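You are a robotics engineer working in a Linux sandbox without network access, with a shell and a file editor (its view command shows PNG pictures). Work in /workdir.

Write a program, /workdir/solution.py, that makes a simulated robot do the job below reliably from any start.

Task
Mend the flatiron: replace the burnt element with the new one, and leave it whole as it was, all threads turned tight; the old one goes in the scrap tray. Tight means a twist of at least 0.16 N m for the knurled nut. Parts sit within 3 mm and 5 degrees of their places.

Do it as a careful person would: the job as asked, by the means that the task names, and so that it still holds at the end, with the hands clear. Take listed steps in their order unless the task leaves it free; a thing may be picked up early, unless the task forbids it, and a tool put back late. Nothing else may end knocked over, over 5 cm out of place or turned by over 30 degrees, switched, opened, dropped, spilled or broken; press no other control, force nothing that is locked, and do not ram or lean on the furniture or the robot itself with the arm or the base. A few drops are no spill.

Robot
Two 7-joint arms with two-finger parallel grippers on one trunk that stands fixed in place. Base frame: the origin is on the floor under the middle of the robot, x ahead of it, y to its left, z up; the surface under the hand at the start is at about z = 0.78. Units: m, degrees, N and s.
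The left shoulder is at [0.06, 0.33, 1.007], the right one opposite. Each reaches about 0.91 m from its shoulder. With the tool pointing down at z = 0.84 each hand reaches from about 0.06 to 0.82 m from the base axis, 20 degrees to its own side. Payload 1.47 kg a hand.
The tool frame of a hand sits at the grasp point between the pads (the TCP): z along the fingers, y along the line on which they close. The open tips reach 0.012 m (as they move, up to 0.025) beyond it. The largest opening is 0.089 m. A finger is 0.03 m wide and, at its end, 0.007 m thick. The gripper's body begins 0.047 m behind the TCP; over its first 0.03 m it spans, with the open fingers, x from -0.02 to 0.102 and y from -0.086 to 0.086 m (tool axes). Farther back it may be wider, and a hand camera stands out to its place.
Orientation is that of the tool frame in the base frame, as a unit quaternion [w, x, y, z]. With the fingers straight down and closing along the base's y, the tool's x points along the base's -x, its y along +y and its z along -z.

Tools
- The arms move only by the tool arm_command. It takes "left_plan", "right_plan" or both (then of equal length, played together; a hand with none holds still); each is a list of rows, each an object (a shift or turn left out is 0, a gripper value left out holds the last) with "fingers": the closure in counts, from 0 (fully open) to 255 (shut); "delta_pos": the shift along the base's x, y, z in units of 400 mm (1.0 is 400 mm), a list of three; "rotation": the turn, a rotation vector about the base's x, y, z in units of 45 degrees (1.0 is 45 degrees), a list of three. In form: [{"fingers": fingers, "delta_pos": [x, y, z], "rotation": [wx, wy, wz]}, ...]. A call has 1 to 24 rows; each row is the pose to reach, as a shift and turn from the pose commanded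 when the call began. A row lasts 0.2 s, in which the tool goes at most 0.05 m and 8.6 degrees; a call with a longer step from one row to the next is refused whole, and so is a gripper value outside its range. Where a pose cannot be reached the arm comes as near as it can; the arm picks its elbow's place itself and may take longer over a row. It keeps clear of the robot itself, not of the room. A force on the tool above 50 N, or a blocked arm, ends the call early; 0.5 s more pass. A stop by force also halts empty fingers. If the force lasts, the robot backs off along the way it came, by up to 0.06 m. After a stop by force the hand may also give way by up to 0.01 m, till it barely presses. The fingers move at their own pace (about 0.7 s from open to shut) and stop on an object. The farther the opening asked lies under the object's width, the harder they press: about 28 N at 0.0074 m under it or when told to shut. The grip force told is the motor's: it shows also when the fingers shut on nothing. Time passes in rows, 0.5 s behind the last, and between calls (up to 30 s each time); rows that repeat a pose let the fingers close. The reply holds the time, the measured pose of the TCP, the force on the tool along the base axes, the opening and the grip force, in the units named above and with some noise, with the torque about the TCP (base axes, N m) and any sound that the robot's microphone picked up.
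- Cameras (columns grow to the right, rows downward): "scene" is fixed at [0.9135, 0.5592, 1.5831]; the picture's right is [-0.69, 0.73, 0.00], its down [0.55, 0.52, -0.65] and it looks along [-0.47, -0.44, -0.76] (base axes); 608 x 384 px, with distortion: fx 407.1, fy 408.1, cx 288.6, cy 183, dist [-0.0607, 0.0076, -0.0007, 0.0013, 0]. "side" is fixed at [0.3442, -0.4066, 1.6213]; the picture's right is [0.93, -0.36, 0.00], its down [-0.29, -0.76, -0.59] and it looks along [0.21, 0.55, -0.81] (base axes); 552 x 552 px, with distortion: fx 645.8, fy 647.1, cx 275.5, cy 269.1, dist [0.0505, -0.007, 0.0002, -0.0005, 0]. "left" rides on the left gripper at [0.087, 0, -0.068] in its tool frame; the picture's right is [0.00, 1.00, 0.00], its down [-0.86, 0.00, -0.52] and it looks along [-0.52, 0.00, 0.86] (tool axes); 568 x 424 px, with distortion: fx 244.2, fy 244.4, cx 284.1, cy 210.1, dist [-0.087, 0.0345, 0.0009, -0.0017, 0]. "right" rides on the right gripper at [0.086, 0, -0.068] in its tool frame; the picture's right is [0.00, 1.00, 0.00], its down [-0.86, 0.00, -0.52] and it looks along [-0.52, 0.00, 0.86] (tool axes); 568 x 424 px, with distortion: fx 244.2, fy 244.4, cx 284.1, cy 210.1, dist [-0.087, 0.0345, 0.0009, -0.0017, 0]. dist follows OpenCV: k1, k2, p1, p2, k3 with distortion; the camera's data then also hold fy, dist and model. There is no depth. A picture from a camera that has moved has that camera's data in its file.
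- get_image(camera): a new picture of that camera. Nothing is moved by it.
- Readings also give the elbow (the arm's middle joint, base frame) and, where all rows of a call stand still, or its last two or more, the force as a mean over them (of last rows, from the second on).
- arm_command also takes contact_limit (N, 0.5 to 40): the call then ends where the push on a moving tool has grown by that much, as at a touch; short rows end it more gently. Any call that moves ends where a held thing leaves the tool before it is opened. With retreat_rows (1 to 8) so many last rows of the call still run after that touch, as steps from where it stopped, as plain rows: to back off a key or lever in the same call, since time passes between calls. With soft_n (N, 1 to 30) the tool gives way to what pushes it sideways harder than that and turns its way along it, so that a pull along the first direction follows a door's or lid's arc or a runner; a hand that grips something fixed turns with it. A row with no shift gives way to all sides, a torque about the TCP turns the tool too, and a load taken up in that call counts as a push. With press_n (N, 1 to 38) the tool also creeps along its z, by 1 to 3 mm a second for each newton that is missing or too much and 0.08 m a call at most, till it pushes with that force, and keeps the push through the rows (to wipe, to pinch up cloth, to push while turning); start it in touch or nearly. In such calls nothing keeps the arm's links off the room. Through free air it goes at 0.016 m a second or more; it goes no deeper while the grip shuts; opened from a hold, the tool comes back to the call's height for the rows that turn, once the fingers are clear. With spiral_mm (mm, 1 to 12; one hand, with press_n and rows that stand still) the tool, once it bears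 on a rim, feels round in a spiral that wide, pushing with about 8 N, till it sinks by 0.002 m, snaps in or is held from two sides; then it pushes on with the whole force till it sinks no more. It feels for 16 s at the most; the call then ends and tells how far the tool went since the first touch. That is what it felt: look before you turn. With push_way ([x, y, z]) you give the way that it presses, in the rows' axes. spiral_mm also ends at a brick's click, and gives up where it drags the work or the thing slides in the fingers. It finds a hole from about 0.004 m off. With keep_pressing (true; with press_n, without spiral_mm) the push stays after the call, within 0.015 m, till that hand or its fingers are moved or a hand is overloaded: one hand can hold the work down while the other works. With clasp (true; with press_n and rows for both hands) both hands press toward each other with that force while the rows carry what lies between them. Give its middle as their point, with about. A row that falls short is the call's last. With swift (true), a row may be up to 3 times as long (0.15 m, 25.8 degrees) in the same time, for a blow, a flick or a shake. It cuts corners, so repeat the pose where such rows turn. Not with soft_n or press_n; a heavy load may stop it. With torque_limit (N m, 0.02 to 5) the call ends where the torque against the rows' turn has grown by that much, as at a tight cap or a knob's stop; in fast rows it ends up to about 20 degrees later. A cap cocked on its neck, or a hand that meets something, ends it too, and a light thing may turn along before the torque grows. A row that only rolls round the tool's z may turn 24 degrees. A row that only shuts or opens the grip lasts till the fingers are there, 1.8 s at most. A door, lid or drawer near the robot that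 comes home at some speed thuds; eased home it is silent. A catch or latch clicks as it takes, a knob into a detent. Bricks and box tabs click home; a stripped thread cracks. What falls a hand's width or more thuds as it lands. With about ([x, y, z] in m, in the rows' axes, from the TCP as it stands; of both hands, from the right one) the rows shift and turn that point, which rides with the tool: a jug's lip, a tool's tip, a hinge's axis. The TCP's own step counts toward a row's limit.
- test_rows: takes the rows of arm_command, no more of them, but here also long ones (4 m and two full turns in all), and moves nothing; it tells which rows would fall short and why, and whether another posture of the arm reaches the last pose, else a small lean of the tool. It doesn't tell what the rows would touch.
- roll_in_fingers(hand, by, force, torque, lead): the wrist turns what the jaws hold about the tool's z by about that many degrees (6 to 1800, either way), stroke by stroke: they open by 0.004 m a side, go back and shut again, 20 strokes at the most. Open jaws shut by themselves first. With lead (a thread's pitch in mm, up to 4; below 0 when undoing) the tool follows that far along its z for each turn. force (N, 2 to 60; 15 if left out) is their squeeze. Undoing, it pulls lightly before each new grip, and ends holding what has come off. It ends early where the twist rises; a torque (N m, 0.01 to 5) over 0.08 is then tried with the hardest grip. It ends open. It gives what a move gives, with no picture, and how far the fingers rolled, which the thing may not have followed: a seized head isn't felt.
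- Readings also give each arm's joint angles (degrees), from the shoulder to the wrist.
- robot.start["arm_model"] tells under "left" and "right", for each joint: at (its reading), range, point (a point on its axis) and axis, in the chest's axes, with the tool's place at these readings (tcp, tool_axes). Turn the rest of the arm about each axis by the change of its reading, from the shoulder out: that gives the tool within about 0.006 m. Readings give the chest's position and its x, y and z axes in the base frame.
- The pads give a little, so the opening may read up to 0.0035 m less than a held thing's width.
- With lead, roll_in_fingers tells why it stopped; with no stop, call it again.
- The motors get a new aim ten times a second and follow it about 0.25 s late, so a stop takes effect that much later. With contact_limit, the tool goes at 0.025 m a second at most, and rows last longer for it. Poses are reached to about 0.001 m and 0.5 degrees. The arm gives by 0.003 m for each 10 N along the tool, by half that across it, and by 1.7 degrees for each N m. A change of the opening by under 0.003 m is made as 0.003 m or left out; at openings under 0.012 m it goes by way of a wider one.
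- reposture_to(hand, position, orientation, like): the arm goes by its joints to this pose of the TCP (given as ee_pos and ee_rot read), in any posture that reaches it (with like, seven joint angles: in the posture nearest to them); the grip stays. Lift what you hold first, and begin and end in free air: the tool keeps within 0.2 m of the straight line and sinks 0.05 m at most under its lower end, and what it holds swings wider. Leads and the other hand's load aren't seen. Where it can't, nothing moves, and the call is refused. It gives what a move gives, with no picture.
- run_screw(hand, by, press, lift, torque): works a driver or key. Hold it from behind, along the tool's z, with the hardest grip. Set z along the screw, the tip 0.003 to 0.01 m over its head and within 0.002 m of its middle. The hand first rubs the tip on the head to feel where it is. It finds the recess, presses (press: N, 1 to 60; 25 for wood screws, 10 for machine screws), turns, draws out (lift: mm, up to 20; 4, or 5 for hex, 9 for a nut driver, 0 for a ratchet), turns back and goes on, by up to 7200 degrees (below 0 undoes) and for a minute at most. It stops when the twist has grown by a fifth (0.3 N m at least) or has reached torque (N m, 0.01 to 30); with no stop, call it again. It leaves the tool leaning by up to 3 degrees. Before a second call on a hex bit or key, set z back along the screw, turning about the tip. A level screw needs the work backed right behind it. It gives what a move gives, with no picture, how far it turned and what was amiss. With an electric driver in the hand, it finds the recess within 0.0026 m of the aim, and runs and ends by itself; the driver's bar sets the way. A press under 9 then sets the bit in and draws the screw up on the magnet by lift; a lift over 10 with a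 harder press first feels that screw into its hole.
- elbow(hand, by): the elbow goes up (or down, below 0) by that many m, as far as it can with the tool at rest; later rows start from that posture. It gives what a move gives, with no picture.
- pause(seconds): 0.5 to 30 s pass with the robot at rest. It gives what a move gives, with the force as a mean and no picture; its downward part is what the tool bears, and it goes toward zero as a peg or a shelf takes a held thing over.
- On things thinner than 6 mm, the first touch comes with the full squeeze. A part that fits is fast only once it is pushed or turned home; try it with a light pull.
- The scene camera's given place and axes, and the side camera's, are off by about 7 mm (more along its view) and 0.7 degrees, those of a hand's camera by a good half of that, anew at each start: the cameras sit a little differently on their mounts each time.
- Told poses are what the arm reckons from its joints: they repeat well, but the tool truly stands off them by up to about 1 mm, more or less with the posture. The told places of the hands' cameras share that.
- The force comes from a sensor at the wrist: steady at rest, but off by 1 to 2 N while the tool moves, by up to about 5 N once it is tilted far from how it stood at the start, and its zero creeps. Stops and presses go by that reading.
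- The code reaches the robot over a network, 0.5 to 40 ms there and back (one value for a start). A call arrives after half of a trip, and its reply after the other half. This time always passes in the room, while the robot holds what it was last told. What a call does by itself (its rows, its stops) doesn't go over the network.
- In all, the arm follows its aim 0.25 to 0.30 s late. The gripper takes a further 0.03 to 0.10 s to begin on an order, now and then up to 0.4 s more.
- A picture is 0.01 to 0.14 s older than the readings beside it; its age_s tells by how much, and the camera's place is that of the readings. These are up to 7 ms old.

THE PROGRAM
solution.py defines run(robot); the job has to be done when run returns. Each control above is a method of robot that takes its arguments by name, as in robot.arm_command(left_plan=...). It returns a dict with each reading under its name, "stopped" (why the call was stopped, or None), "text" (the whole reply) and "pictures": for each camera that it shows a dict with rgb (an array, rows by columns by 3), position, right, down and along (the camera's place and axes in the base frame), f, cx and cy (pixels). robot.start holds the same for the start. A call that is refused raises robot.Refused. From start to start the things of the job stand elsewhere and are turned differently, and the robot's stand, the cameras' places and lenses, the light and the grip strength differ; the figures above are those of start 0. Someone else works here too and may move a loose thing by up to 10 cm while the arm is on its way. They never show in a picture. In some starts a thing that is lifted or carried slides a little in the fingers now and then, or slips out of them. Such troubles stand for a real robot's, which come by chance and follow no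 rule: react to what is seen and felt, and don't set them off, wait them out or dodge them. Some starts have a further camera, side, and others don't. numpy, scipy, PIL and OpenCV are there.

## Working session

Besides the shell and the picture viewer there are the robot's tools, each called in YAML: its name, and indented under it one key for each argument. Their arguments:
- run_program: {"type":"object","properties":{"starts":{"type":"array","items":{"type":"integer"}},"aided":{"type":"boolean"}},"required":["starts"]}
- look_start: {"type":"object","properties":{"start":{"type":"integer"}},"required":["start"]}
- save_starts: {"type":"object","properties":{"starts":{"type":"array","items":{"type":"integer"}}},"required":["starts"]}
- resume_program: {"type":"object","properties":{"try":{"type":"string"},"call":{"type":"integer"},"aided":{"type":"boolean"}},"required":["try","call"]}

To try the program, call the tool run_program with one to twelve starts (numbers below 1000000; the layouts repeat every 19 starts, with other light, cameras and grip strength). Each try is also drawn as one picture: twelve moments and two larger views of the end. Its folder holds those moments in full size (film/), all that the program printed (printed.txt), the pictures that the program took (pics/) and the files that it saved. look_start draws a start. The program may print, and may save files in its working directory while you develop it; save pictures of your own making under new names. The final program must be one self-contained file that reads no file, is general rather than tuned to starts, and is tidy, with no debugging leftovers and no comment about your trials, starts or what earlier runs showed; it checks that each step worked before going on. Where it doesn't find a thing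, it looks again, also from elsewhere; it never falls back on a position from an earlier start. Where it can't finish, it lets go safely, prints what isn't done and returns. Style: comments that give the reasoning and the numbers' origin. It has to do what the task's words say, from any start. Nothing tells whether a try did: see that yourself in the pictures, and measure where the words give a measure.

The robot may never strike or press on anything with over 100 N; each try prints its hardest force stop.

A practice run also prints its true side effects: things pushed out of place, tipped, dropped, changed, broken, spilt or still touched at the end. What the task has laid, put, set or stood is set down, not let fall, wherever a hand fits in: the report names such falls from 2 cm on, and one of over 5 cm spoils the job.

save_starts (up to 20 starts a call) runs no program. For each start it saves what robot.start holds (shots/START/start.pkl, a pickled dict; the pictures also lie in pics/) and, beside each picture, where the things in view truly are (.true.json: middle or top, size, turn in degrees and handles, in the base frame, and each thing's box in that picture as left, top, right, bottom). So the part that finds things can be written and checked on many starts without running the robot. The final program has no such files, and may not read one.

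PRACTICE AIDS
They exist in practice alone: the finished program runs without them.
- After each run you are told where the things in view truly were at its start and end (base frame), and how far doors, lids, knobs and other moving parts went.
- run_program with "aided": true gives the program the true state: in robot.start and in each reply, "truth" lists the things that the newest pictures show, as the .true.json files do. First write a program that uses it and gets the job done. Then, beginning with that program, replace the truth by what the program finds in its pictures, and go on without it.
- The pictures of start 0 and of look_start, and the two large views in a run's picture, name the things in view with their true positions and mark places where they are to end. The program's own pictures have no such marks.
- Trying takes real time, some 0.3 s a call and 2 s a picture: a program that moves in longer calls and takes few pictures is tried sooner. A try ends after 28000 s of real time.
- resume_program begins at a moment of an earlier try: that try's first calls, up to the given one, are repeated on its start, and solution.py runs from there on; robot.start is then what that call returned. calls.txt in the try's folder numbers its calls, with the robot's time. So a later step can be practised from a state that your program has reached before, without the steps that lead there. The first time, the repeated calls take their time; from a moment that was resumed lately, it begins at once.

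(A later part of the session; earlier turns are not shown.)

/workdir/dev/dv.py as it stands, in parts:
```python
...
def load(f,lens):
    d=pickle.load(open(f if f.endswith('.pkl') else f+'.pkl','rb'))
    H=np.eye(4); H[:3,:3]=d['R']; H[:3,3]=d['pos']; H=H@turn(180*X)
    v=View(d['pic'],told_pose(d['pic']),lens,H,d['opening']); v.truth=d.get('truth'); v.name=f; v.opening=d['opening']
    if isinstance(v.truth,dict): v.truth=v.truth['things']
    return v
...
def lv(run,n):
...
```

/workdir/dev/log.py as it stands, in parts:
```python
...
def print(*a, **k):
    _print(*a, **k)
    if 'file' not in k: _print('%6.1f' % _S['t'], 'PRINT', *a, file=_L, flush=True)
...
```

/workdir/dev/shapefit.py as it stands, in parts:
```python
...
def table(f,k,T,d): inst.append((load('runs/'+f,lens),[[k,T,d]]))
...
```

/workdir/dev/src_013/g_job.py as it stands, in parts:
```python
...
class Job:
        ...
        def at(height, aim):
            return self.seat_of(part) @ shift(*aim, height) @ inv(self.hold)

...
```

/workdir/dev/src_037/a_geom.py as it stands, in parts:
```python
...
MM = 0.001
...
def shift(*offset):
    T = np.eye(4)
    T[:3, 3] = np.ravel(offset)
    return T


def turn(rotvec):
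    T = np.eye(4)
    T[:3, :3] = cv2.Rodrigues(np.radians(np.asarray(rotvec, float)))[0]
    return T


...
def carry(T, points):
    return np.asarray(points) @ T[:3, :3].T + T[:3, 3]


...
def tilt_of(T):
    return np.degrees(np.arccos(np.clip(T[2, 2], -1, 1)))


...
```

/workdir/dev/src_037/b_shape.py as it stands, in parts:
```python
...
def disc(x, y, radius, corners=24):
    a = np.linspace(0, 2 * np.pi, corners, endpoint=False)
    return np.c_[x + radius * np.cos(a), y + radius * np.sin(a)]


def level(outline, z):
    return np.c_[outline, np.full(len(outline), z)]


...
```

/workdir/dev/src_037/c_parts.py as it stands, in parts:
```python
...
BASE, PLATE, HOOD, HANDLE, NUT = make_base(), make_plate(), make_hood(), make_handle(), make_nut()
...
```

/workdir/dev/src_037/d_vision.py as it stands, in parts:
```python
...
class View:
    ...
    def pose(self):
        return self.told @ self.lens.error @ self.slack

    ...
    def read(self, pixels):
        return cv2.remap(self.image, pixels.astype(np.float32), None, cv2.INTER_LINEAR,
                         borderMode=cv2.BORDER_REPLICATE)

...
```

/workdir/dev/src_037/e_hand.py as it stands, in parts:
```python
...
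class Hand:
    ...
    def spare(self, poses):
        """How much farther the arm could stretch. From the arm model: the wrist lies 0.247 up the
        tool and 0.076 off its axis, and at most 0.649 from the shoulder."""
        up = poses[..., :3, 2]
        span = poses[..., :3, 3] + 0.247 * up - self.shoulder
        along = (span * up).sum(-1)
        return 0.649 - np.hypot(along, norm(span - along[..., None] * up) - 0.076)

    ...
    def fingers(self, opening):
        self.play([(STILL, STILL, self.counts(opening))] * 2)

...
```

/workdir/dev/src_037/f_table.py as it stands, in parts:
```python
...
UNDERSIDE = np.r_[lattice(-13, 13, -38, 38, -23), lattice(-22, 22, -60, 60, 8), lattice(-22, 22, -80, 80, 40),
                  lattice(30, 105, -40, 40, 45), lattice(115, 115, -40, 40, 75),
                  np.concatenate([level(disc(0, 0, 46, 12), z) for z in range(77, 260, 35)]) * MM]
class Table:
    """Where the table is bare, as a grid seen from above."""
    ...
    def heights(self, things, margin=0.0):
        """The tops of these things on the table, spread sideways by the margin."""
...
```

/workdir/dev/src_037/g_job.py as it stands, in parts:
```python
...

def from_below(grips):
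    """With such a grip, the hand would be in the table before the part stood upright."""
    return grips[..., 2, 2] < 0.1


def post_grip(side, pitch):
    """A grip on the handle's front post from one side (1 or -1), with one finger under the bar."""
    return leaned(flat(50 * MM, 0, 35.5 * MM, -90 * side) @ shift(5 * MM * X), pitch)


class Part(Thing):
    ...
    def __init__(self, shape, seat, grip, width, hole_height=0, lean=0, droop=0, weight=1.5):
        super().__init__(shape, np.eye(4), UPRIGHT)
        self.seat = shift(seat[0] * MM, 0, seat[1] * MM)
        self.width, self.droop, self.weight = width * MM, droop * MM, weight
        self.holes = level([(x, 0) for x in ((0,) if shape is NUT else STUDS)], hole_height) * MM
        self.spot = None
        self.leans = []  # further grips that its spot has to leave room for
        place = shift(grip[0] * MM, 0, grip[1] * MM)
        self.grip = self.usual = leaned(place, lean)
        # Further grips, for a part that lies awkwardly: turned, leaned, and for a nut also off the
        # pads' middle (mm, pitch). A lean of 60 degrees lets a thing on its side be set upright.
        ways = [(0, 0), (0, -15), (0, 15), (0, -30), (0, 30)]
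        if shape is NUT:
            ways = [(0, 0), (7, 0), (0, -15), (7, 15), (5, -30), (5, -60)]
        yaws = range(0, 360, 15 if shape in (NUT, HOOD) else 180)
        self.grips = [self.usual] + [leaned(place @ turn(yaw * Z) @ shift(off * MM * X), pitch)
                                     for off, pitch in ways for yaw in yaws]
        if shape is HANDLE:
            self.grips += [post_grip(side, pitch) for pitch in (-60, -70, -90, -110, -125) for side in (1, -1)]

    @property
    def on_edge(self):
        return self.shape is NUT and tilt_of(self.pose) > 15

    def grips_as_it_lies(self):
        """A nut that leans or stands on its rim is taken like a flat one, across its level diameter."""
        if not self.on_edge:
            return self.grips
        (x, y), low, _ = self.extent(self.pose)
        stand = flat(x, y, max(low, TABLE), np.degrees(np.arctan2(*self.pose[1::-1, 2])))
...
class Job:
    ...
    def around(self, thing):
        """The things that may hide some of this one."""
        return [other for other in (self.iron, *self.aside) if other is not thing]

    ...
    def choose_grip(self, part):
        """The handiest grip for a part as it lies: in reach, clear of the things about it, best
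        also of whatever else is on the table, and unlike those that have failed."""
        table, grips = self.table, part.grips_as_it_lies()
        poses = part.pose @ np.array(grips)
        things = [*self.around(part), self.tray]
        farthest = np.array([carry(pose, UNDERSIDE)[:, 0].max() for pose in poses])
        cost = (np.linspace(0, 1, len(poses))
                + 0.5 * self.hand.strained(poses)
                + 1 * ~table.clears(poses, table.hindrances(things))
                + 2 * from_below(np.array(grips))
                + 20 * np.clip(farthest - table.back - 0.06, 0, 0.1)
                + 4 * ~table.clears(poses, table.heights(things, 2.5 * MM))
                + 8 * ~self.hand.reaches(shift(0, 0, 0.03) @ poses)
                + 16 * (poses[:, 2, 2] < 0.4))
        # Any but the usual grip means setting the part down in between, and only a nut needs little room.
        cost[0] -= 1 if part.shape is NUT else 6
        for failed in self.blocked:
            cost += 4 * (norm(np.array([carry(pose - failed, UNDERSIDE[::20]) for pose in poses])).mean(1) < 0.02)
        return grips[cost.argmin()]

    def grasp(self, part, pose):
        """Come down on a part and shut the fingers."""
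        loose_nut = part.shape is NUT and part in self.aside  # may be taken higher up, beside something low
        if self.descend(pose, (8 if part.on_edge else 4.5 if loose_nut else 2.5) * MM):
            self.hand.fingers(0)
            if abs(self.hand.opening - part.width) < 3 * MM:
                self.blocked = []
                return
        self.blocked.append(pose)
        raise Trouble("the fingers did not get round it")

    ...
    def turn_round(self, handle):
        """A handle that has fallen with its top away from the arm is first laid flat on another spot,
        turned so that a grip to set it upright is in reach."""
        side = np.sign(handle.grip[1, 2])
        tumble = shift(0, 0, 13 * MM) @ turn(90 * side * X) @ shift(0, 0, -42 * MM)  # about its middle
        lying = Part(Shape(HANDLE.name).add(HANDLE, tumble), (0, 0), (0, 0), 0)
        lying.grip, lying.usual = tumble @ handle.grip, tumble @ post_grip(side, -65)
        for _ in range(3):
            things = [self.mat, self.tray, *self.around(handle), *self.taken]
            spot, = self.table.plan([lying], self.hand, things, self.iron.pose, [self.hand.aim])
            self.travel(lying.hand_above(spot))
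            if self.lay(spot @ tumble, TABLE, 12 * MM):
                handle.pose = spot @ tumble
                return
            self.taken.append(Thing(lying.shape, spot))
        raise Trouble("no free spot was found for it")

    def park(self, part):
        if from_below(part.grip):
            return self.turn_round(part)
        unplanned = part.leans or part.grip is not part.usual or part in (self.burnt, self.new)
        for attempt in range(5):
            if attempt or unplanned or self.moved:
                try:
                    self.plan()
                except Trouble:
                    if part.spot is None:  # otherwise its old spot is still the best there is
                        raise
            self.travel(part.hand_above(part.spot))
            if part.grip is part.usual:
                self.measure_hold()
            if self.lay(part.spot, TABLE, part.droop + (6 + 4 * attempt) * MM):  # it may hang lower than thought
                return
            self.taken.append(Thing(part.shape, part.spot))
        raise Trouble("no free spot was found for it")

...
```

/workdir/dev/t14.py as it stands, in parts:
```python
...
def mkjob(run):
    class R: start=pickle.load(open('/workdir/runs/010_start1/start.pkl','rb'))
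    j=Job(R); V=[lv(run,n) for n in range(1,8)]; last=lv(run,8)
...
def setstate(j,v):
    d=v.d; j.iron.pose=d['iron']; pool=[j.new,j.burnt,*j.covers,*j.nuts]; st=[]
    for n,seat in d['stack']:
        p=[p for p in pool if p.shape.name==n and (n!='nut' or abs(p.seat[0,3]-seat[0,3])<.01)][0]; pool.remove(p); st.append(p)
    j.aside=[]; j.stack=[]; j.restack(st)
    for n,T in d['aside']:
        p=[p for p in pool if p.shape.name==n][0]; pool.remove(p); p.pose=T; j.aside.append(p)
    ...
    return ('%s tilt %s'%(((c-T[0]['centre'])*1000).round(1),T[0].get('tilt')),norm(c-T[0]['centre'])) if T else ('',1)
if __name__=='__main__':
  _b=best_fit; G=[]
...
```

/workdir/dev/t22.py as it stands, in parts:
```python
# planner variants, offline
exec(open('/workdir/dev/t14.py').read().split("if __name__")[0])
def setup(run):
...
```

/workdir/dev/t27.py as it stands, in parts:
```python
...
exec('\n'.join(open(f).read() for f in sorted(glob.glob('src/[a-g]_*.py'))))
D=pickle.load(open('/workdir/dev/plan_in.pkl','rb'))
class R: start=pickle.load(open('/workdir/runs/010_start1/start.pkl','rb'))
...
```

View /workdir/v/s.png

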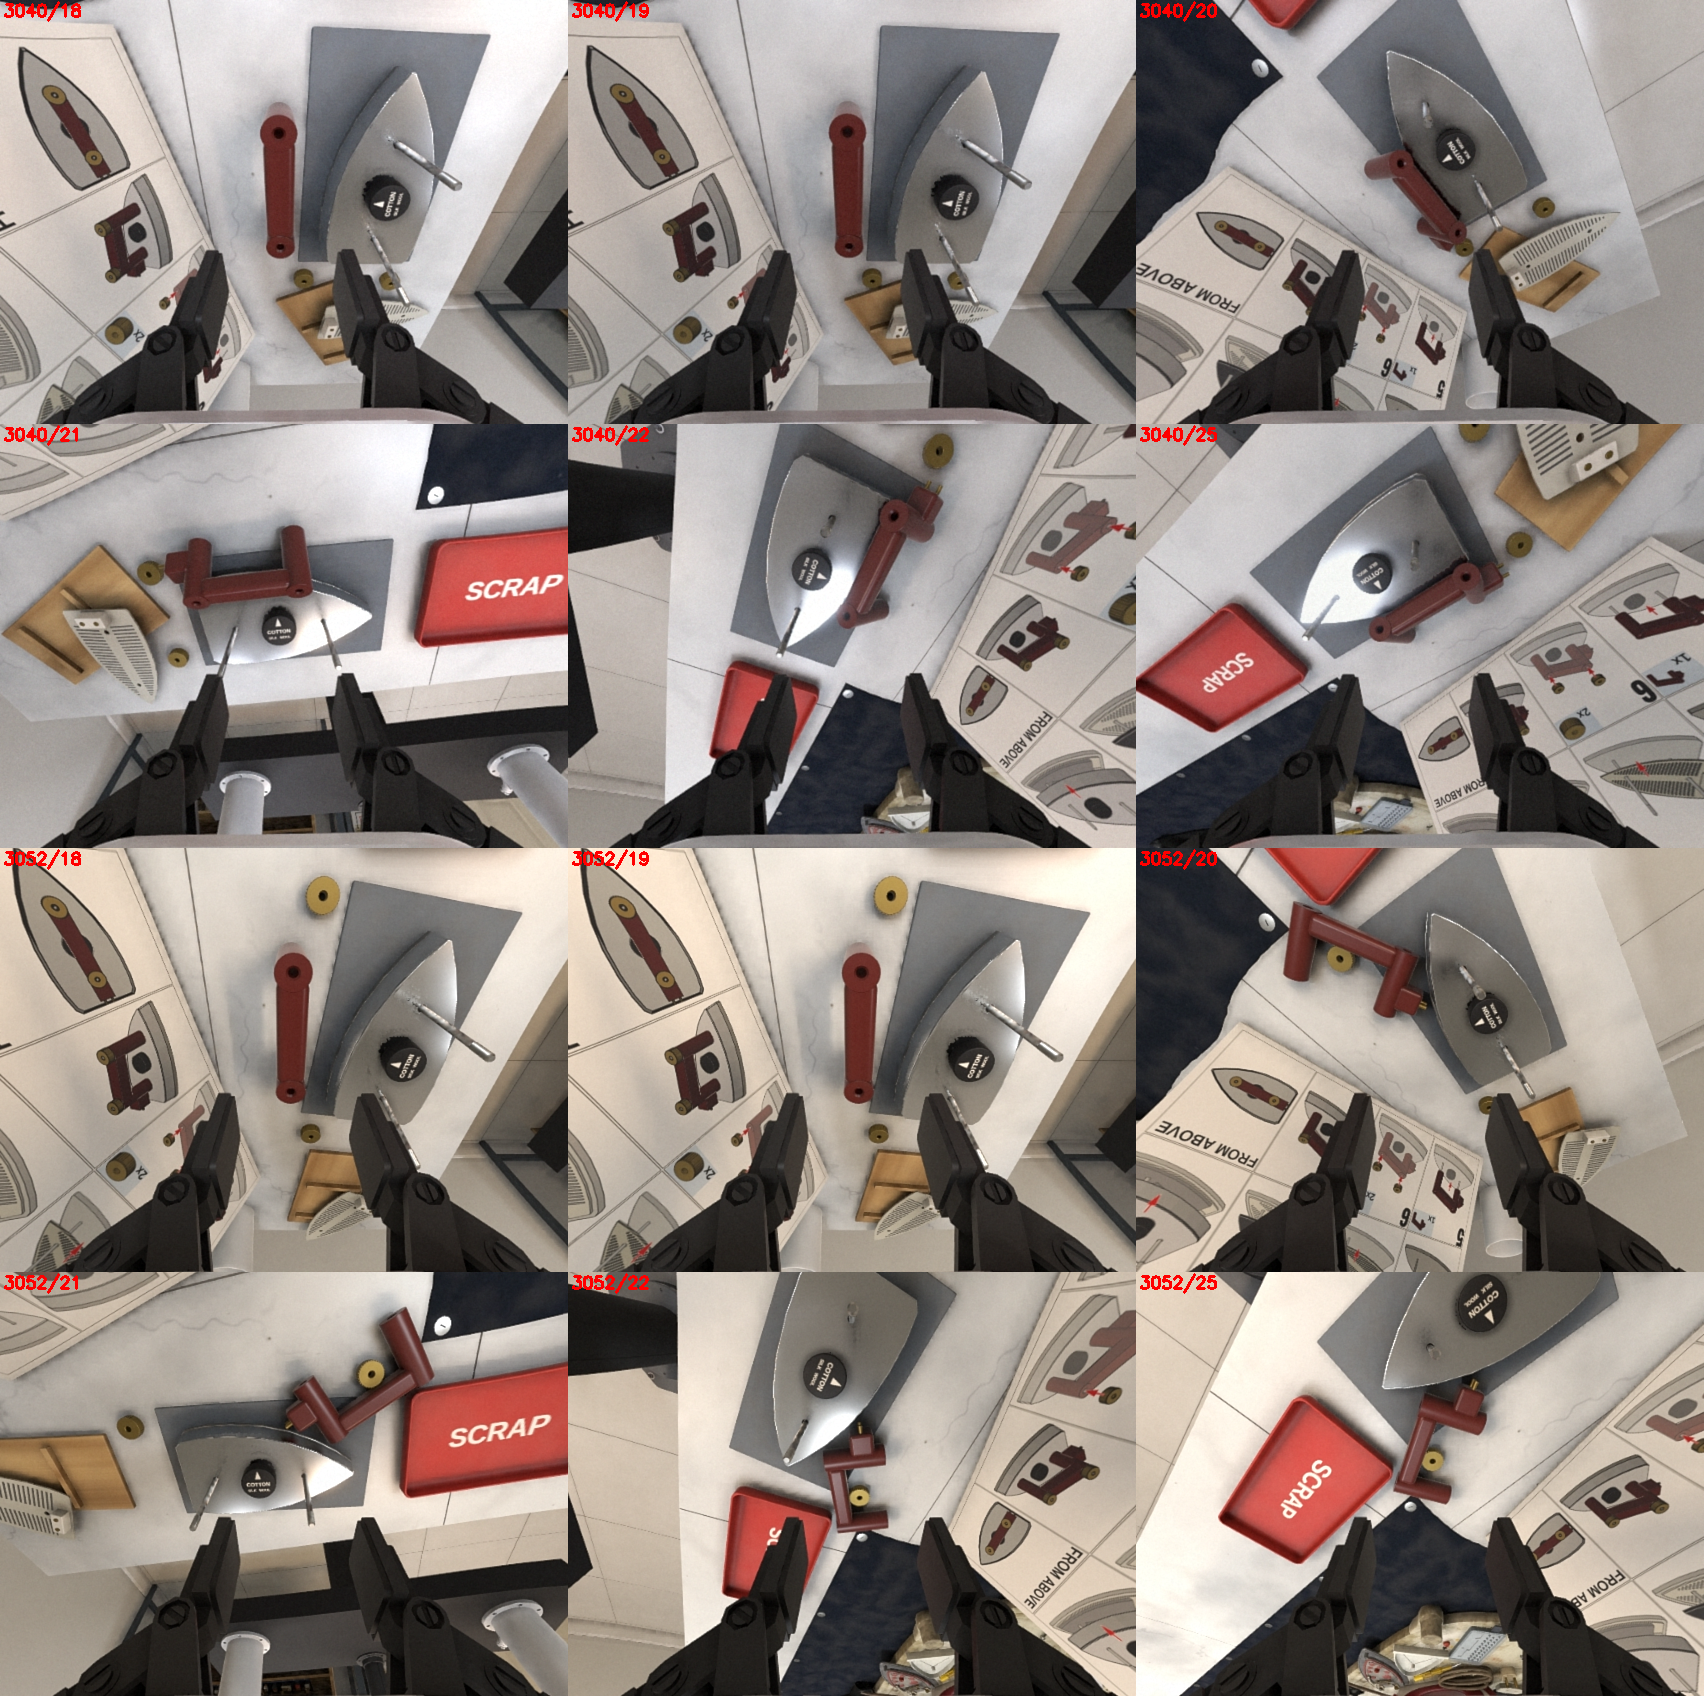

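```bash
cd /workdir && python3 - <<'P'
def rep(a,b):
    global s
    assert s.count(a)==1,a
    s=s.replace(a,b)
f='src/g_job.py'; s=open(f).read()
rep('''def from_below(grips):
    """With such a grip, the hand would be in the table before the part stood upright."""
    return grips[..., 2, 2] < 0.1


''','')
rep('''            self.grips += [post_grip(side, pitch) for pitch in (-60, -70, -90, -110, -125) for side in (1, -1)]
''','''            self.grips += [post_grip(side, pitch) @ turn(yaw * Z) for pitch in (-60, -70, -90, -110, -125)
                           for yaw in (0, 180) for side in (1, -1)]
''')
rep('''    @property
    def carry_height(self):''','''    def stands_with(self, grip):
        """Whether this grip can set it upright; some of the handle's would put the hand into the table."""
        return self.shape is not HANDLE or carry(grip, UNDERSIDE)[:, 2].min() > 0

    @property
    def carry_height(self):''')
rep("+ 2 * from_below(np.array(grips))","+ 2 * np.array([not part.stands_with(grip) for grip in grips])")
rep("        if from_below(part.grip):\n","        if not part.stands_with(part.grip):\n")
rep('''        cost[0] -= 1 if part.shape is NUT else 6
''','''        cost[0] -= 1 if part.shape is NUT or tilt_of(part.pose) > 30 else 6
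''')
rep('''may be taken higher up, beside something low
''','''may be taken higher up, beside something low
        if len(self.blocked) > 1:  # a finger may be meeting something beside it, so they keep closer
            self.hand.fingers(part.width + 11 * MM)
''')
rep('''        """A handle that has fallen with its top away from the arm is first laid flat on another spot,
        turned so that a grip to set it upright is in reach."""''','''        """A handle that lies where no grip to set it upright is to be had is first laid flat on another
        spot, turned so that there is one."""''')
open(f,'w').write(s)
P
cat > dev/t28.py <<'P'
# offline: grips for logged handle poses
exec(open('/workdir/dev/t14.py').read().split("if __name__")[0])
D=pickle.load(open('/workdir/dev/plan_in.pkl','rb'))
class R: start=pickle.load(open('/workdir/runs/010_start1/start.pkl','rb'))
dense=np.r_[UNDERSIDE,np.concatenate([level(disc(0,0,46,48),z) for z in range(77,260,5)])*MM,np.concatenate([UNDERSIDE+d for d in np.array([[5,0,0],[0,5,0],[5,5,0],[-5,0,0],[0,-5,0]])*MM])]
for s in (3040,3044,3045,3047,3048,3049,3051,3052,3053,3054,3056):
    L=open('runs/037_start%d/log.txt'%s).read(); seen=[]
    for m in re.finditer(r'FIT handle \[(\d+), \d+, \d+.*?\((\S+) (\S+) (\S+) \| (\S+) (\S+) (\S+)\)',L):
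        v=list(map(float,m.groups()[1:]))
        if abs(v[5])<20 or any(np.abs(np.subtract(v,u)).max()<6 for u in seen): continue
        seen.append(v); d=D[s%19]; j=Job(R); tb=j.table=Table.__new__(Table); vars(tb).update(d['tb']); j.mat.pose,j.tray.pose=d['mat'],d['tray']
        setstate(j,lv('037_start%d'%s,int(m[1]))); H=j.handle; H.pose=shift(np.array(v[:3])*MM); H.pose[:3,:3]=Rotation.from_euler('ZYX',v[3:],degrees=True).as_matrix()
        o='%d roll %4d '%(s,v[5]); hs=tb.heights([*j.around(H),j.tray])
        for k in range(4):
            g=j.choose_grip(H); T=H.pose@g; p=carry(T,dense); j.blocked.append(T); i=int(np.argmin([np.abs(x-g).max() for x in H.grips]))
            o+='| #%d p%d%s lean %d sp %d pen %d far %d '%(i,tilt_of(g),'' if H.stands_with(g) else '*',tilt_of(T),1000*j.hand.spare(shift(0,0,.03)@T),1000*(tb.at(hs,p)-p[:,2]).max(),1000*(p[:,0].max()-tb.front))
        print(o,flush=True)
P
python3 dev/t28.py
```

```text
3040 roll   39 | #11 p59 lean 20 sp 39 pen 0 far 377 | #13 p59* lean 20 sp 39 pen -15 far 380 | #0 p0 lean 39 sp 322 pen 79 far 250 | #2 p0 lean 39 sp 322 pen 82 far 250 
3040 roll   52 | #15 p70 lean 17 sp 42 pen 3 far 373 | #13 p59* lean 7 sp 89 pen -17 far 378 | #0 p0 lean 52 sp 343 pen 69 far 254 | #2 p0 lean 52 sp 343 pen 66 far 254 
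3044 roll  -91 | #24 p110* lean 18 sp 122 pen -4 far 323 | #20 p90* lean 1 sp 31 pen -10 far 364 | #28 p125* lean 33 sp 179 pen 53 far 292 | #24 p110* lean 18 sp 122 pen -4 far 323 
3045 roll  -94 | #28 p125* lean 31 sp 100 pen 30 far 337 | #24 p110* lean 16 sp 61 pen -7 far 362 | #26 p110* lean 16 sp 61 pen 67 far 319 | #28 p125* lean 31 sp 100 pen 30 far 337 
3047 roll  -91 | #26 p110* lean 18 sp 47 pen -1 far 343 | #28 p125* lean 33 sp 75 pen 0 far 347 | #24 p110* lean 18 sp 47 pen -4 far 368 | #26 p110* lean 18 sp 47 pen -1 far 343 
3048 roll -100 | #28 p125* lean 24 sp 145 pen -10 far 337 | #24 p110* lean 9 sp 78 pen -14 far 369 | #26 p110* lean 9 sp 78 pen -14 far 296 | #28 p125* lean 24 sp 145 pen -10 far 337 
3049 roll   55 | #11 p59 lean 5 sp 58 pen 26 far 321 | #13 p59* lean 5 sp 58 pen -18 far 383 | #0 p0 lean 55 sp 299 pen 54 far 243 | #2 p0 lean 55 sp 299 pen 72 far 242 
3049 roll   79 | #13 p59* lean 19 sp 154 pen -3 far 345 | #21 p90* lean 10 sp 28 pen -10 far 398 | #11 p59 lean 19 sp 154 pen 68 far 286 | #13 p59* lean 19 sp 154 pen -3 far 345 
3049 roll   92 | #15 p70 lean 22 sp 81 pen -5 far 315 | #13 p59* lean 32 sp 52 pen -3 far 332 | #19 p90* lean 2 sp 141 pen -12 far 302 | #21 p90* lean 2 sp 141 pen 36 far 277 
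3051 roll  -92 | #20 p90* lean 2 sp 76 pen -9 far 320 | #24 p110* lean 17 sp 163 pen -4 far 279 | #28 p125* lean 32 sp 217 pen 39 far 249 | #20 p90* lean 2 sp 76 pen -9 far 320 
3051 roll   89 | #15 p70 lean 19 sp 104 pen 0 far 272 | #13 p59* lean 29 sp 134 pen 0 far 315 | #19 p90* lean 0 sp 33 pen -9 far 298 | #21 p90* lean 0 sp 33 pen -9 far 371 
3052 roll   87 | #11 p59 lean 27 sp 63 pen 8 far 302 | #13 p59* lean 27 sp 63 pen 7 far 346 | #11 p59 lean 27 sp 63 pen 8 far 302 | #13 p59* lean 27 sp 63 pen 7 far 346 
3053 roll  -91 | #24 p110* lean 18 sp 121 pen -6 far 339 | #20 p90* lean 1 sp 27 pen -11 far 376 | #28 p125* lean 33 sp 180 pen 40 far 312 | #22 p90* lean 1 sp 27 pen 38 far 308 
3054 roll  -91 | #22 p90* lean 1 sp 23 pen -9 far 319 | #24 p110* lean 18 sp 104 pen -3 far 347 | #26 p110* lean 18 sp 104 pen -3 far 283 | #28 p125* lean 33 sp 154 pen 0 far 317 
3056 roll   92 | #13 p59* lean 32 sp 275 pen 0 far 239 | #21 p90* lean 2 sp 147 pen 6 far 291 | #25 p110* lean 17 sp 49 pen 11 far 317 | #19 p90* lean 2 sp 147 pen 6 far 227 
```

```bash
cd /workdir && ls && ls src dev && cat build.sh && wc -l src/* solution.py
```

```text
build.sh
dev
pics
runs
shots
solution.py
src
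start0
v
dev:
cal_a.pkl
cal_a.txt
cal_b.pkl
cal_b.txt
dv.py
e1.py
e2.py
e3.py
e4.py
e5.py
e6.py
e7.py
e8.py
e9.py
ed.py
layout_runs.txt
lg.sh
lib0.py
log.py
mont.py
mv.py
o1.py
o_a.txt
o_b.txt
plan_in.pkl
pp.sh
s1.py
sc.py
shapefit.py
shapefit2.py
shapefit3.py
sheet.py
slips.py
sm.sh
smoke.py
solution_023.py
solution_029.py
solution_031.py
solution_034.py
src_013
src_016
src_017
src_018
src_019
src_022
src_023
src_028
src_029
src_031
src_034
src_037
t1.py
t10.py
t11.py
t12.py
t13.py
t14.py
t15.py
t16.py
t17.py
t18.py
t19.py
t2.py
t20.py
t21.py
t22.py
t23.py
t24.py
t25.py
t26.py
t27.py
t28.py
t3.py
t4.py
t5.py
t6.py
t7.py
t8.py
t9.py
tmp_2003.png
tmp_2005.png
tmp_2019.png
tmp_a.png
tw.py
vis0.py
x1.py
x_d1.py
x_d2.py
x_d3.py
x_d4.py
x_drop.py
x_h.py
x_m.py
x_n.py
x_p.py
x_t.py

src:
a_geom.py
b_shape.py
c_parts.py
d_vision.py
e_hand.py
f_table.py
g_job.py
#!/bin/bash
# ./build.sh [dev [extra.py]] -> solution.py
cd /workdir
python3 - "$@" <<'P'
import glob,sys
s='\n'.join(open(f).read() for f in sorted(glob.glob('src/[a-g]_*.py')))
if len(sys.argv)>1:
    for f in ['dev/log.py']+sys.argv[2:]: s+='\n'+open(f).read()
compile(s,'solution.py','exec'); open('solution.py','w').write(s); print(s.count('\n'),'lines')
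P
    85 src/a_geom.py
   112 src/b_shape.py
    94 src/c_parts.py
   297 src/d_vision.py
   176 src/e_hand.py
   148 src/f_table.py
   769 src/g_job.py
  1797 solution.py
  3478 total
```

```bash
cd /workdir && cat src/g_job.py | sed -n 1,400p
```

```text
# ---------------------------------------------------------------- the job

CLEAR = CARRY + TIPS + 3 * MM        # the empty hand travels this high
HIGH = CLEAR + 35 * MM               # from here the finger tips pass the studs even in a sagging swing
GAPE = 55 * MM                       # 8 mm a side round the widest grip, the hood's dial
NUT_SEAT = 104 * MM
THREAD = 6.1 * MM                    # a nut's way from tight to free, at 1 mm a turn
STROKE = 2 * ROLL_END
LEAD = STROKE / 360 * MM
TIGHT = 0.2                          # N m: 0.16 is asked, and a reading is good to 0.04
AMPLY_TIGHT = 0.29                   # short of the 0.35 N m at which the pads slip

# Where holes are tried round the studs, nearest first: a honeycomb as fine as their play.
AIMS = sorted((np.array([i + j / 2, j * 0.866]) * 1.3 * MM for i in range(-2, 3) for j in range(-2, 3)
               if abs(i + j) <= 2), key=lambda aim: norm(aim * [1, 1.1]))

SURE, LIKELY = 0.5, 0.3              # scores of a fit: beyond doubt; enough if nothing fits better
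UPRIGHT = (3, 3, 0.5, 0.5, 0.5, 3)   # doubts (see Thing) for what stands on a level top
ASKEW = (6, 6, 8, 8, 6, 4)           # and for what may lie across something
IN_HAND = (3, 0.5, 3, 0.7, 4, 1)     # the pads centre a part, but let it slide and nod


def leaned(pose, pitch=0, roll=0):
    """A hand's pose leaned about the finger tips, and raised so that their corners go no lower."""
    lift = 11 * MM * abs(np.sin(np.radians(pitch)))
    return pose @ shift(0, 0, lift - TIPS) @ turn(roll * X) @ turn(pitch * Y) @ shift(0, 0, TIPS)


def post_grip(side, pitch):
    """A grip on the handle's front post from one side (1 or -1), with one finger under the bar."""
    return leaned(flat(50 * MM, 0, 35.5 * MM, -90 * side) @ shift(5 * MM * X), pitch)


class Part(Thing):
    """Something to grip. In mm: its seat on the base (x, z), the TCP's place on it (x, z), its
    width there, how far above its underside the holes begin, and how far it droops when held.
    `lean` is the hand's pitch in that grip, and `weight` is in N."""

    def __init__(self, shape, seat, grip, width, hole_height=0, lean=0, droop=0, weight=1.5):
        super().__init__(shape, np.eye(4), UPRIGHT)
        self.seat = shift(seat[0] * MM, 0, seat[1] * MM)
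        self.width, self.droop, self.weight = width * MM, droop * MM, weight
        self.holes = level([(x, 0) for x in ((0,) if shape is NUT else STUDS)], hole_height) * MM
        self.spot = None
        self.leans = []  # further grips that its spot has to leave room for
        place = shift(grip[0] * MM, 0, grip[1] * MM)
        self.grip = self.usual = leaned(place, lean)
        # Further grips, for a part that lies awkwardly: turned, leaned, and for a nut also off the
        # pads' middle (mm, pitch). A lean of 60 degrees lets a thing on its side be set upright.
        ways = [(0, 0), (0, -15), (0, 15), (0, -30), (0, 30)]
        if shape is NUT:
            ways = [(0, 0), (7, 0), (0, -15), (7, 15), (5, -30), (5, -60)]
        yaws = range(0, 360, 15 if shape in (NUT, HOOD) else 180)
        self.grips = [self.usual] + [leaned(place @ turn(yaw * Z) @ shift(off * MM * X), pitch)
                                     for off, pitch in ways for yaw in yaws]
        if shape is HANDLE:
            self.grips += [post_grip(side, pitch) @ turn(yaw * Z) for pitch in (-60, -70, -90, -110, -125)
                           for yaw in (0, 180) for side in (1, -1)]

    @property
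    def on_edge(self):
        return self.shape is NUT and tilt_of(self.pose) > 15

    def grips_as_it_lies(self):
        """A nut that leans or stands on its rim is taken like a flat one, across its level diameter."""
        if not self.on_edge:
            return self.grips
        (x, y), low, _ = self.extent(self.pose)
        stand = flat(x, y, max(low, TABLE), np.degrees(np.arctan2(*self.pose[1::-1, 2])))
        return [inv(self.pose) @ stand @ grip for grip in self.grips if abs(grip[0, 1]) < 0.01]

    def stands_with(self, grip):
        """Whether this grip can set it upright; some of the handle's would put the hand into the table."""
        return self.shape is not HANDLE or carry(grip, UNDERSIDE)[:, 2].min() > 0

    @property
    def carry_height(self):
        return CARRY + max(self.grip[2, 3], self.usual[2, 3]) + self.droop

    def hand_above(self, pose):
        """Where the hand carries the part, level, over this pose."""
        hand = turn(yaw_of(pose) * Z) @ self.grip
        hand[:3, 3] = *(pose @ self.grip)[:2, 3], self.carry_height
        return hand

    def lies_at(self, pose, within):
        return norm(carry(self.pose, self.holes) - carry(pose, self.holes)).max() < within


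class Job:
    def __init__(self, robot):
        self.robot, self.hand = robot, Hand(robot, "left")
        self.nuts = [Part(NUT, (x, NUT_SEAT / MM), (0, 27.5), 25.4) for x in STUDS]
        for nut in self.nuts:
            nut.doubt = (3, 3, 0.5, 0.5, 0.5, 0)
        self.handle = Part(HANDLE, (0, 34), (0, 74), 23.9)
        self.hood = Part(HOOD, (0, 8), (0, 54), 37.2, hole_height=24)
        self.plate = Part(PLATE, (0, 10.5), (0, 34.5), 12.7, weight=5)
        self.covers = [self.handle, self.hood, self.plate]
        # An element is held by its terminal block, so its nose droops. The wrist leans back, to
        # clear the rear stud; more for the burnt one, so that the arm reaches farther into the tray.
        self.burnt = Part(BURNT, (0, 8), (-79, 30), 34.1, lean=-18, droop=12)
        self.new = Part(NEW, (0, 8), (-81, 30), 34.1, lean=-5, droop=12)
        self.new.doubt = ASKEW
        self.iron = Part(BASE, (0, 0), (0, 108), 23.9)
        self.iron.doubt = (3, 3, 0.2, 0, 0, 2)
        self.mat, self.tray = (Thing(shape, np.eye(4), (5, 5, 0.2, 0, 0, 3)) for shape in (MAT, TRAY))
        self.stack, self.aside = [], [self.new]
        self.restack([self.burnt, self.plate, self.hood, self.handle, *self.nuts])
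        self.held = self.hold = None  # the part in the hand, and its pose there
        self.table = None
        self.taken = []     # spots that proved not to be free
        self.blocked = []   # poses of the hand at which a grip failed
        self.moved = False  # whether anything has moved since the spots were planned
        self.sides = cycle((0, 30, -30))

    def restack(self, stack):
        """Note what is on the base now, and make the iron's model to match."""
        self.aside = [part for part in dict.fromkeys(self.aside + self.stack) if part not in stack]
        self.stack = stack
        self.iron.shape = Shape("iron").add(BASE, np.eye(4))
        for part in stack[stack.index(self.hood) if self.hood in stack else 0:]:
            self.iron.shape.add(part.shape, part.seat)

    def unstack(self, part):
        self.restack([other for other in self.stack if other is not part])

    def seat_of(self, part):
        return self.iron.pose @ part.seat

    def around(self, thing):
        """The things that may hide some of this one."""
        return [other for other in (self.iron, *self.aside) if other is not thing]

    def credit(self, thing, pose):
        """How far a fit is believed. A loose part lies neither inside another thing nor in its place
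        (several share one outline), nor in mid air; and look-alikes abound in the clutter."""
        if thing not in self.aside or thing is self.held:
            return 1
        middle, low, high = thing.extent(pose)
        top = np.r_[middle, high]
        if low > TABLE + 45 * MM and norm(middle - self.iron.pose[:2, 3]) > 0.1:
            return 0
        for other in self.around(thing) + self.stack:
            if norm((pose - other.pose)[:3, 3]) < 22 * MM or other.hides([top], top + Z)[0]:
                return 0
        return 0.6 if self.table and middle[0] > self.table.back + 0.05 else 1

    # ---- looking

    def survey(self, turned=0):
        """Two views of the whole work area, from over the table's edge."""
        views = []
        for y in (0.42, 0.08):
            self.travel(flat(0.45, y, 1.10, 180 + turned))
            views.append(self.hand.look())
        return views

    def circle(self, point, rolls):
        """Views of a place from several sides, with the camera short of the clutter."""
        x, y, views = min(point[0], self.table.back - 0.08) if self.table else point[0], point[1], []
        for roll in rolls:
            self.travel(flat(x, y, 0.99, self.hand.bearing((x, y)) + roll), spare=0.04)
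            views.append(self.hand.look())
        return views

    def match(self, thing, guesses, views, least, doubt=None, reach=4 * MM, seen=20):
        """Fit a thing from these guesses, and take the pose if its score and its count of edge
        points in view are at least these."""
        others, credit = self.around(thing), partial(self.credit, thing)
        found = best_fit(thing.shape, guesses, doubt or thing.doubt, views, others, reach, credit)
        if self.table and thing in self.aside and thing is not self.held:
            # One view tells heights poorly. What lies nearly flat lies flat, on the table or the mat.
            ground = self.table.at(self.table.heights([self.mat]), found.pose[:3, 3])
            if found.score and tilt_of(found.pose) < 4 and found.pose[2, 3] < ground + 2.5 * MM:
                pose = flat(*found.pose[:2, 3], ground, yaw_of(found.pose))
                found = best_fit(thing.shape, [pose], (3, 3, 0, 0, 0, thing.doubt[5]), views, others, reach)
        if found.score < least or found.seen < seen:
            return False
        thing.pose = found.pose
        return True

    def scan(self, thing, views, area=WORK_AREA, least=LIKELY, loose=False):
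        """Find a thing anywhere in an area of the table. A loose part may also lie on something
        flat, on the hood, on the handle's socket or bar, hang on the studs, lean, or have fallen over."""
        doubt, guesses = thing.doubt, [thing.pose]
        height = {self.iron: 4, self.tray: 0, self.mat: 0, self.new: 15}.get(thing, 2)
        lies = [(STILL, height)]  # tilt, and height above the table in mm
        if loose:
            doubt = ASKEW[:5] + (4 * (thing.shape is not NUT),)
            guesses.append(at_height(thing.pose, SOLE + STUD_TIP - thing.holes[0, 2]))
            lies = [(STILL, z) for z in (2, 16, 38) + (76, 108) * (thing.shape is NUT)]
            if thing.shape in (NUT, HANDLE):
                lies += [(roll * X, 13) for roll in (-90, -45, 45, 90)]
            else:
                lies += [(way * tilt, z) for way in (-1, 1) for tilt, z in ((25 * X, 22), (20 * Y, 35))]
        for tilt, z in lies:
            shape = Shape(thing.shape.name).add(thing.shape, turn(tilt))
            yaws = [yaw_of(thing.pose)] if thing.shape is NUT and not tilt.any() else range(0, 360, 6)
            places = [place @ turn(tilt) for place in search(shape, views, area, TABLE + z * MM, 6, yaws)]
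            guesses += sorted(places, key=lambda place: -self.credit(thing, place))[:3]
        return self.match(thing, guesses, views, least, doubt, 6 * MM)

    def guess_mount(self, views):
        """A first guess at the camera's offset on its mount, which may be more than a fit can reach.
        Each view alone shows the mat displaced by that offset, and the offset turns with the hand."""
        area, yaw = square(self.mat.pose, 0.04), yaw_of(self.mat.pose)
        places = [best_fit(MAT, search(MAT, [view], area, TABLE, 2, yaw + np.arange(-4, 5, 2)), (8, 8, 8, 0, 0, 3),
                           [view], [self.iron], 8 * MM).pose[:3, 3] - TABLE * Z for view in views]
        rows = np.vstack([np.c_[X, Y, -view.told[:3, :3]] for view in views])
        x, y, *offset = np.linalg.lstsq(rows, np.hstack(places), rcond=None)[0]
        self.hand.lens.error, self.mat.pose = shift(offset), flat(x, y, TABLE, yaw)

    def calibrate(self):
        """Find the iron, and from it and its mat, seen from five sides, how the camera truly sits."""
        for turned in (0, 25, -20):
            self.hand.lens.error = np.eye(4)
            views = self.survey(turned)
            area = WORK_AREA
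            for thing, z in ((self.iron, SOLE), (self.mat, TABLE)):
                guesses = search(thing.shape, views, area, z)
                rough = best_fit(thing.shape, guesses, (8, 8, 3, 0, 0, 4), views, reach=8 * MM).pose
                thing.pose = flat(*rough[:2, 3], z, yaw_of(rough))
                area = square(thing.pose, 0.04)  # the mat lies under the iron
            close = self.circle(self.iron.pose[:3, 3], (-90, 25, 140))
            views += close
            mount = (3, 3, 5, 0.5, 0.5, 0.5)
            self.guess_mount(close)
            for _ in range(2):  # each fit holds to where it began, so a second one forgets the guess
                fit([self.mat], views, 10 * MM, [self.iron], mount, rounds=12)
            # The iron looks much alike either way round, so both ways are fitted to the end.
            area, yaws = square(self.iron.pose, 0.04), yaw_of(self.iron.pose) + np.arange(-12, 13, 3)
            ways = [best_fit(self.iron.shape, search(self.iron.shape, close, area, SOLE, 2, yaws + way),
                             self.iron.doubt, close, reach=3 * MM) for way in (0, 180)]
            self.iron.pose = max(ways, key=lambda way: way.score).pose
            fit([self.iron, self.mat], views, 2 * MM, lens_doubt=mount)
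            if self.iron.score > LIKELY and self.mat.score > SURE:
                return views
        raise Trouble("the iron was not found")

    def discover_new(self, views):
        """Find the new element, and believe it only if close views agree; returns the views taken.

        It is pale and small from afar, so nearer views beside the iron are added one by one.
        It is sought about level with the iron, since the leaflet behind shows pictures of it."""
        (x, y), nearer = self.mat.pose[:2, 3], []
        strip = (x - 0.2, x + 0.16, *WORK_AREA[2:])
        for beside, turned, least in ((0.3, 0, SURE), (0.4, 30, 0.4), (-0.3, -30, 0.4), (0.2, 15, LIKELY)):
            nearer += self.circle((x - 0.03, y + beside), [140 - turned])
            if self.scan(self.new, views + nearer, strip, 0.2, loose=True):
                place = min(self.new.pose[0, 3], x + 0.08), self.new.pose[1, 3]
                close = self.circle(place, np.array([140, -70]) + turned)
                if self.match(self.new, [self.new.pose], close, least, reach=6 * MM, seen=200):
                    return nearer + close
        raise Trouble("the new element was not found")

    def hunt(self, thing):
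        """Look for a thing that is not where it was: near there first, then everywhere, and each
        time from other sides."""
        side, loose = next(self.sides), thing in self.aside
        views = self.circle(thing.pose[:3, 3], np.array([-110, 10, 130]) + side)
        misled = len(self.blocked) > 1  # grips have failed there: it may be something else that looks like it
        if not misled and self.scan(thing, views, square(thing.pose, 0.14), SURE, loose):
            return
        if not self.scan(thing, views + self.survey(side), WORK_AREA, LIKELY, loose):
            raise Trouble(f"the {thing.shape.name} was not found")

    def viewpoint(self, thing):
        """From above its grip; for what has none in reach, with the camera looking outward."""
        if isinstance(thing, Part):
            pose = thing.pose @ (self.choose_grip(thing) if thing in self.aside else thing.usual)
            pose = flat(*pose[:2, 3], CLEAR, yaw_of(pose))
            if self.hand.spare(pose) > -0.04:
                return pose
        return flat(*thing.pose[:2, 3], 0.99, self.hand.bearing(thing.pose[:3, 3]) + 140)

    def find(self, thing):
        """Go over a thing and take its pose afresh, since anything may have been moved."""
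        if thing in self.stack:
            thing = self.iron
        before = thing.pose
        for _ in range(4):
            start = thing.pose
            self.travel(self.viewpoint(thing))
            views = [self.hand.look()]
            if not (self.match(thing, [start], views, SURE) or self.scan(thing, views, square(start, 0.12))):
                self.hunt(thing)
                if thing in self.aside:  # it may have fallen over, which a single view does not show
                    break
            elif thing.off(start) < 15 * MM:
                break
        else:
            raise Trouble(f"the {thing.shape.name} could not be made out")
        for part in self.stack:
            part.pose = self.seat_of(part)
        if thing.off(before) > 15 * MM:
            self.moved, self.taken = True, []
            if thing is self.iron:
                self.scan(self.mat, views, square(self.mat.pose, 0.12))

    def measure_hold(self):
        """Find how the held part sits in the fingers; returns the view, or None if it can't be told."""
        part, view = self.held, self.hand.look()
        part.pose = view.hand @ self.hold
        doubt = {NUT: (3, 0.5, 3, 0.3, 3, 0), HOOD: (2, 0.5, 3, 0.7, 4, 4)}.get(part.shape, IN_HAND)
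        if not self.match(part, [part.pose], [view], 0.3, doubt):
            return None
        self.hold = inv(view.hand) @ part.pose
        return view

    # ---- moving parts

    def travel(self, target, spare=SPARE):
        """Go to a pose above the studs, or as near to it as the arm reaches."""
        hand = self.hand
        target = hand.nearest(target, spare)
        offset, spin = step_between(hand.aim, target)
        if self.held in (self.new, self.burnt):
            sides = [hand.roll_at(pose) + hand.bearing(pose[:3, 3]) > 0 for pose in (hand.aim, target)]
            if sides[0] != sides[1] and norm(spin) > 20:
                # The long nose swings out toward the clutter at the back, so turn near the table's edge.
                x, y, z = (hand.aim + target)[:3, 3] / 2
                hand.steer(shift(min(x, self.table.back - 0.19), y, z) @ turn_of(self.held.grip))
        elif not self.held and (norm(offset) > 0.06 or norm(spin) > 20):
            if hand.aim[2, 3] < HIGH - 2 * MM:
                hand.slide(hand.nearest(at_height(hand.aim, HIGH)))
            hand.swing(hand.nearest(at_height(target, max(HIGH, target[2, 3]))))
        offset, spin = step_between(hand.aim, target)
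        if norm(offset) > 0.3 * MM or norm(spin) > 0.3:
            hand.steer(target)

    def descend(self, pose, within=2.5 * MM, touch=4):
        """Come down to a pose, feeling all the way; tells whether the hand got there."""
        hand = self.hand
        straight_down = norm((hand.aim - pose)[:2, 3]) < 4 * MM
        if straight_down or hand.slide(hand.nearest(stepped(pose, 0.03 * Z), 0), touch):
            hand.slide(pose, touch)
        return norm((hand.pose - pose)[:3, 3]) < within

    def choose_grip(self, part):
        """The handiest grip for a part as it lies: in reach, clear of the things about it, best
        also of whatever else is on the table, and unlike those that have failed."""
        table, grips = self.table, part.grips_as_it_lies()
        poses = part.pose @ np.array(grips)
        things = [*self.around(part), self.tray]
        farthest = np.array([carry(pose, UNDERSIDE)[:, 0].max() for pose in poses])
        cost = (np.linspace(0, 1, len(poses))
                + 0.5 * self.hand.strained(poses)
                + 1 * ~table.clears(poses, table.hindrances(things))
                + 2 * np.array([not part.stands_with(grip) for grip in grips])
                + 20 * np.clip(farthest - table.back - 0.06, 0, 0.1)
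                + 4 * ~table.clears(poses, table.heights(things, 2.5 * MM))
                + 8 * ~self.hand.reaches(shift(0, 0, 0.03) @ poses)
                + 16 * (poses[:, 2, 2] < 0.4))
        # Any but the usual grip means setting the part down in between, and only a nut needs little room.
        cost[0] -= 1 if part.shape is NUT or tilt_of(part.pose) > 30 else 6
        for failed in self.blocked:
            cost += 4 * (norm(np.array([carry(pose - failed, UNDERSIDE[::20]) for pose in poses])).mean(1) < 0.02)
        return grips[cost.argmin()]

    def grasp(self, part, pose):
        """Come down on a part and shut the fingers."""
        loose_nut = part.shape is NUT and part in self.aside  # may be taken higher up, beside something low
        if len(self.blocked) > 1:  # a finger may be meeting something beside it, so they keep closer
            self.hand.fingers(part.width + 11 * MM)
        if self.descend(pose, (8 if part.on_edge else 4.5 if loose_nut else 2.5) * MM):
            self.hand.fingers(0)
            if abs(self.hand.opening - part.width) < 3 * MM:
                self.blocked = []
                return
        self.blocked.append(pose)
        raise Trouble("the fingers did not get round it")

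    def release(self):
        """Open the fingers and rise to where the hand clears the studs."""
        hand, part = self.hand, self.held
        self.held, hand.empty = None, -np.inf
        if part:
            part.pose, part.grip = hand.pose @ self.hold, part.usual
        if abs(hand.opening - GAPE) > 3 * MM:
            hand.fingers(GAPE)
        if part and tilt_of(hand.aim) > 45:  # a finger may be under the handle's bar
            hand.slide(hand.aim @ shift(0, 0, 0.04))
        self.lift(CLEAR)

    def lift(self, height):
        """Rise to a height; slowly near the studs, where a part may jam and lift the iron."""
        hand = self.hand
        if height - hand.aim[2, 3] < 2 * MM:
            return
        at_studs = norm((hand.pose - self.iron.pose)[:2, 3]) < 0.1
        free = height if at_studs else min(height, hand.aim[2, 3] + 0.03)
        for _ in range(6):
            if hand.slide(at_height(hand.aim, free), self.held and self.held.weight + 5):
                break
            hand.rise(-3 * MM, touch=3)  # ease off, so that the next pull is reckoned from nothing again
        else:
            hand.sink(TABLE, 4)
            raise Slipped("it jammed on the way up, and was put back")
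```

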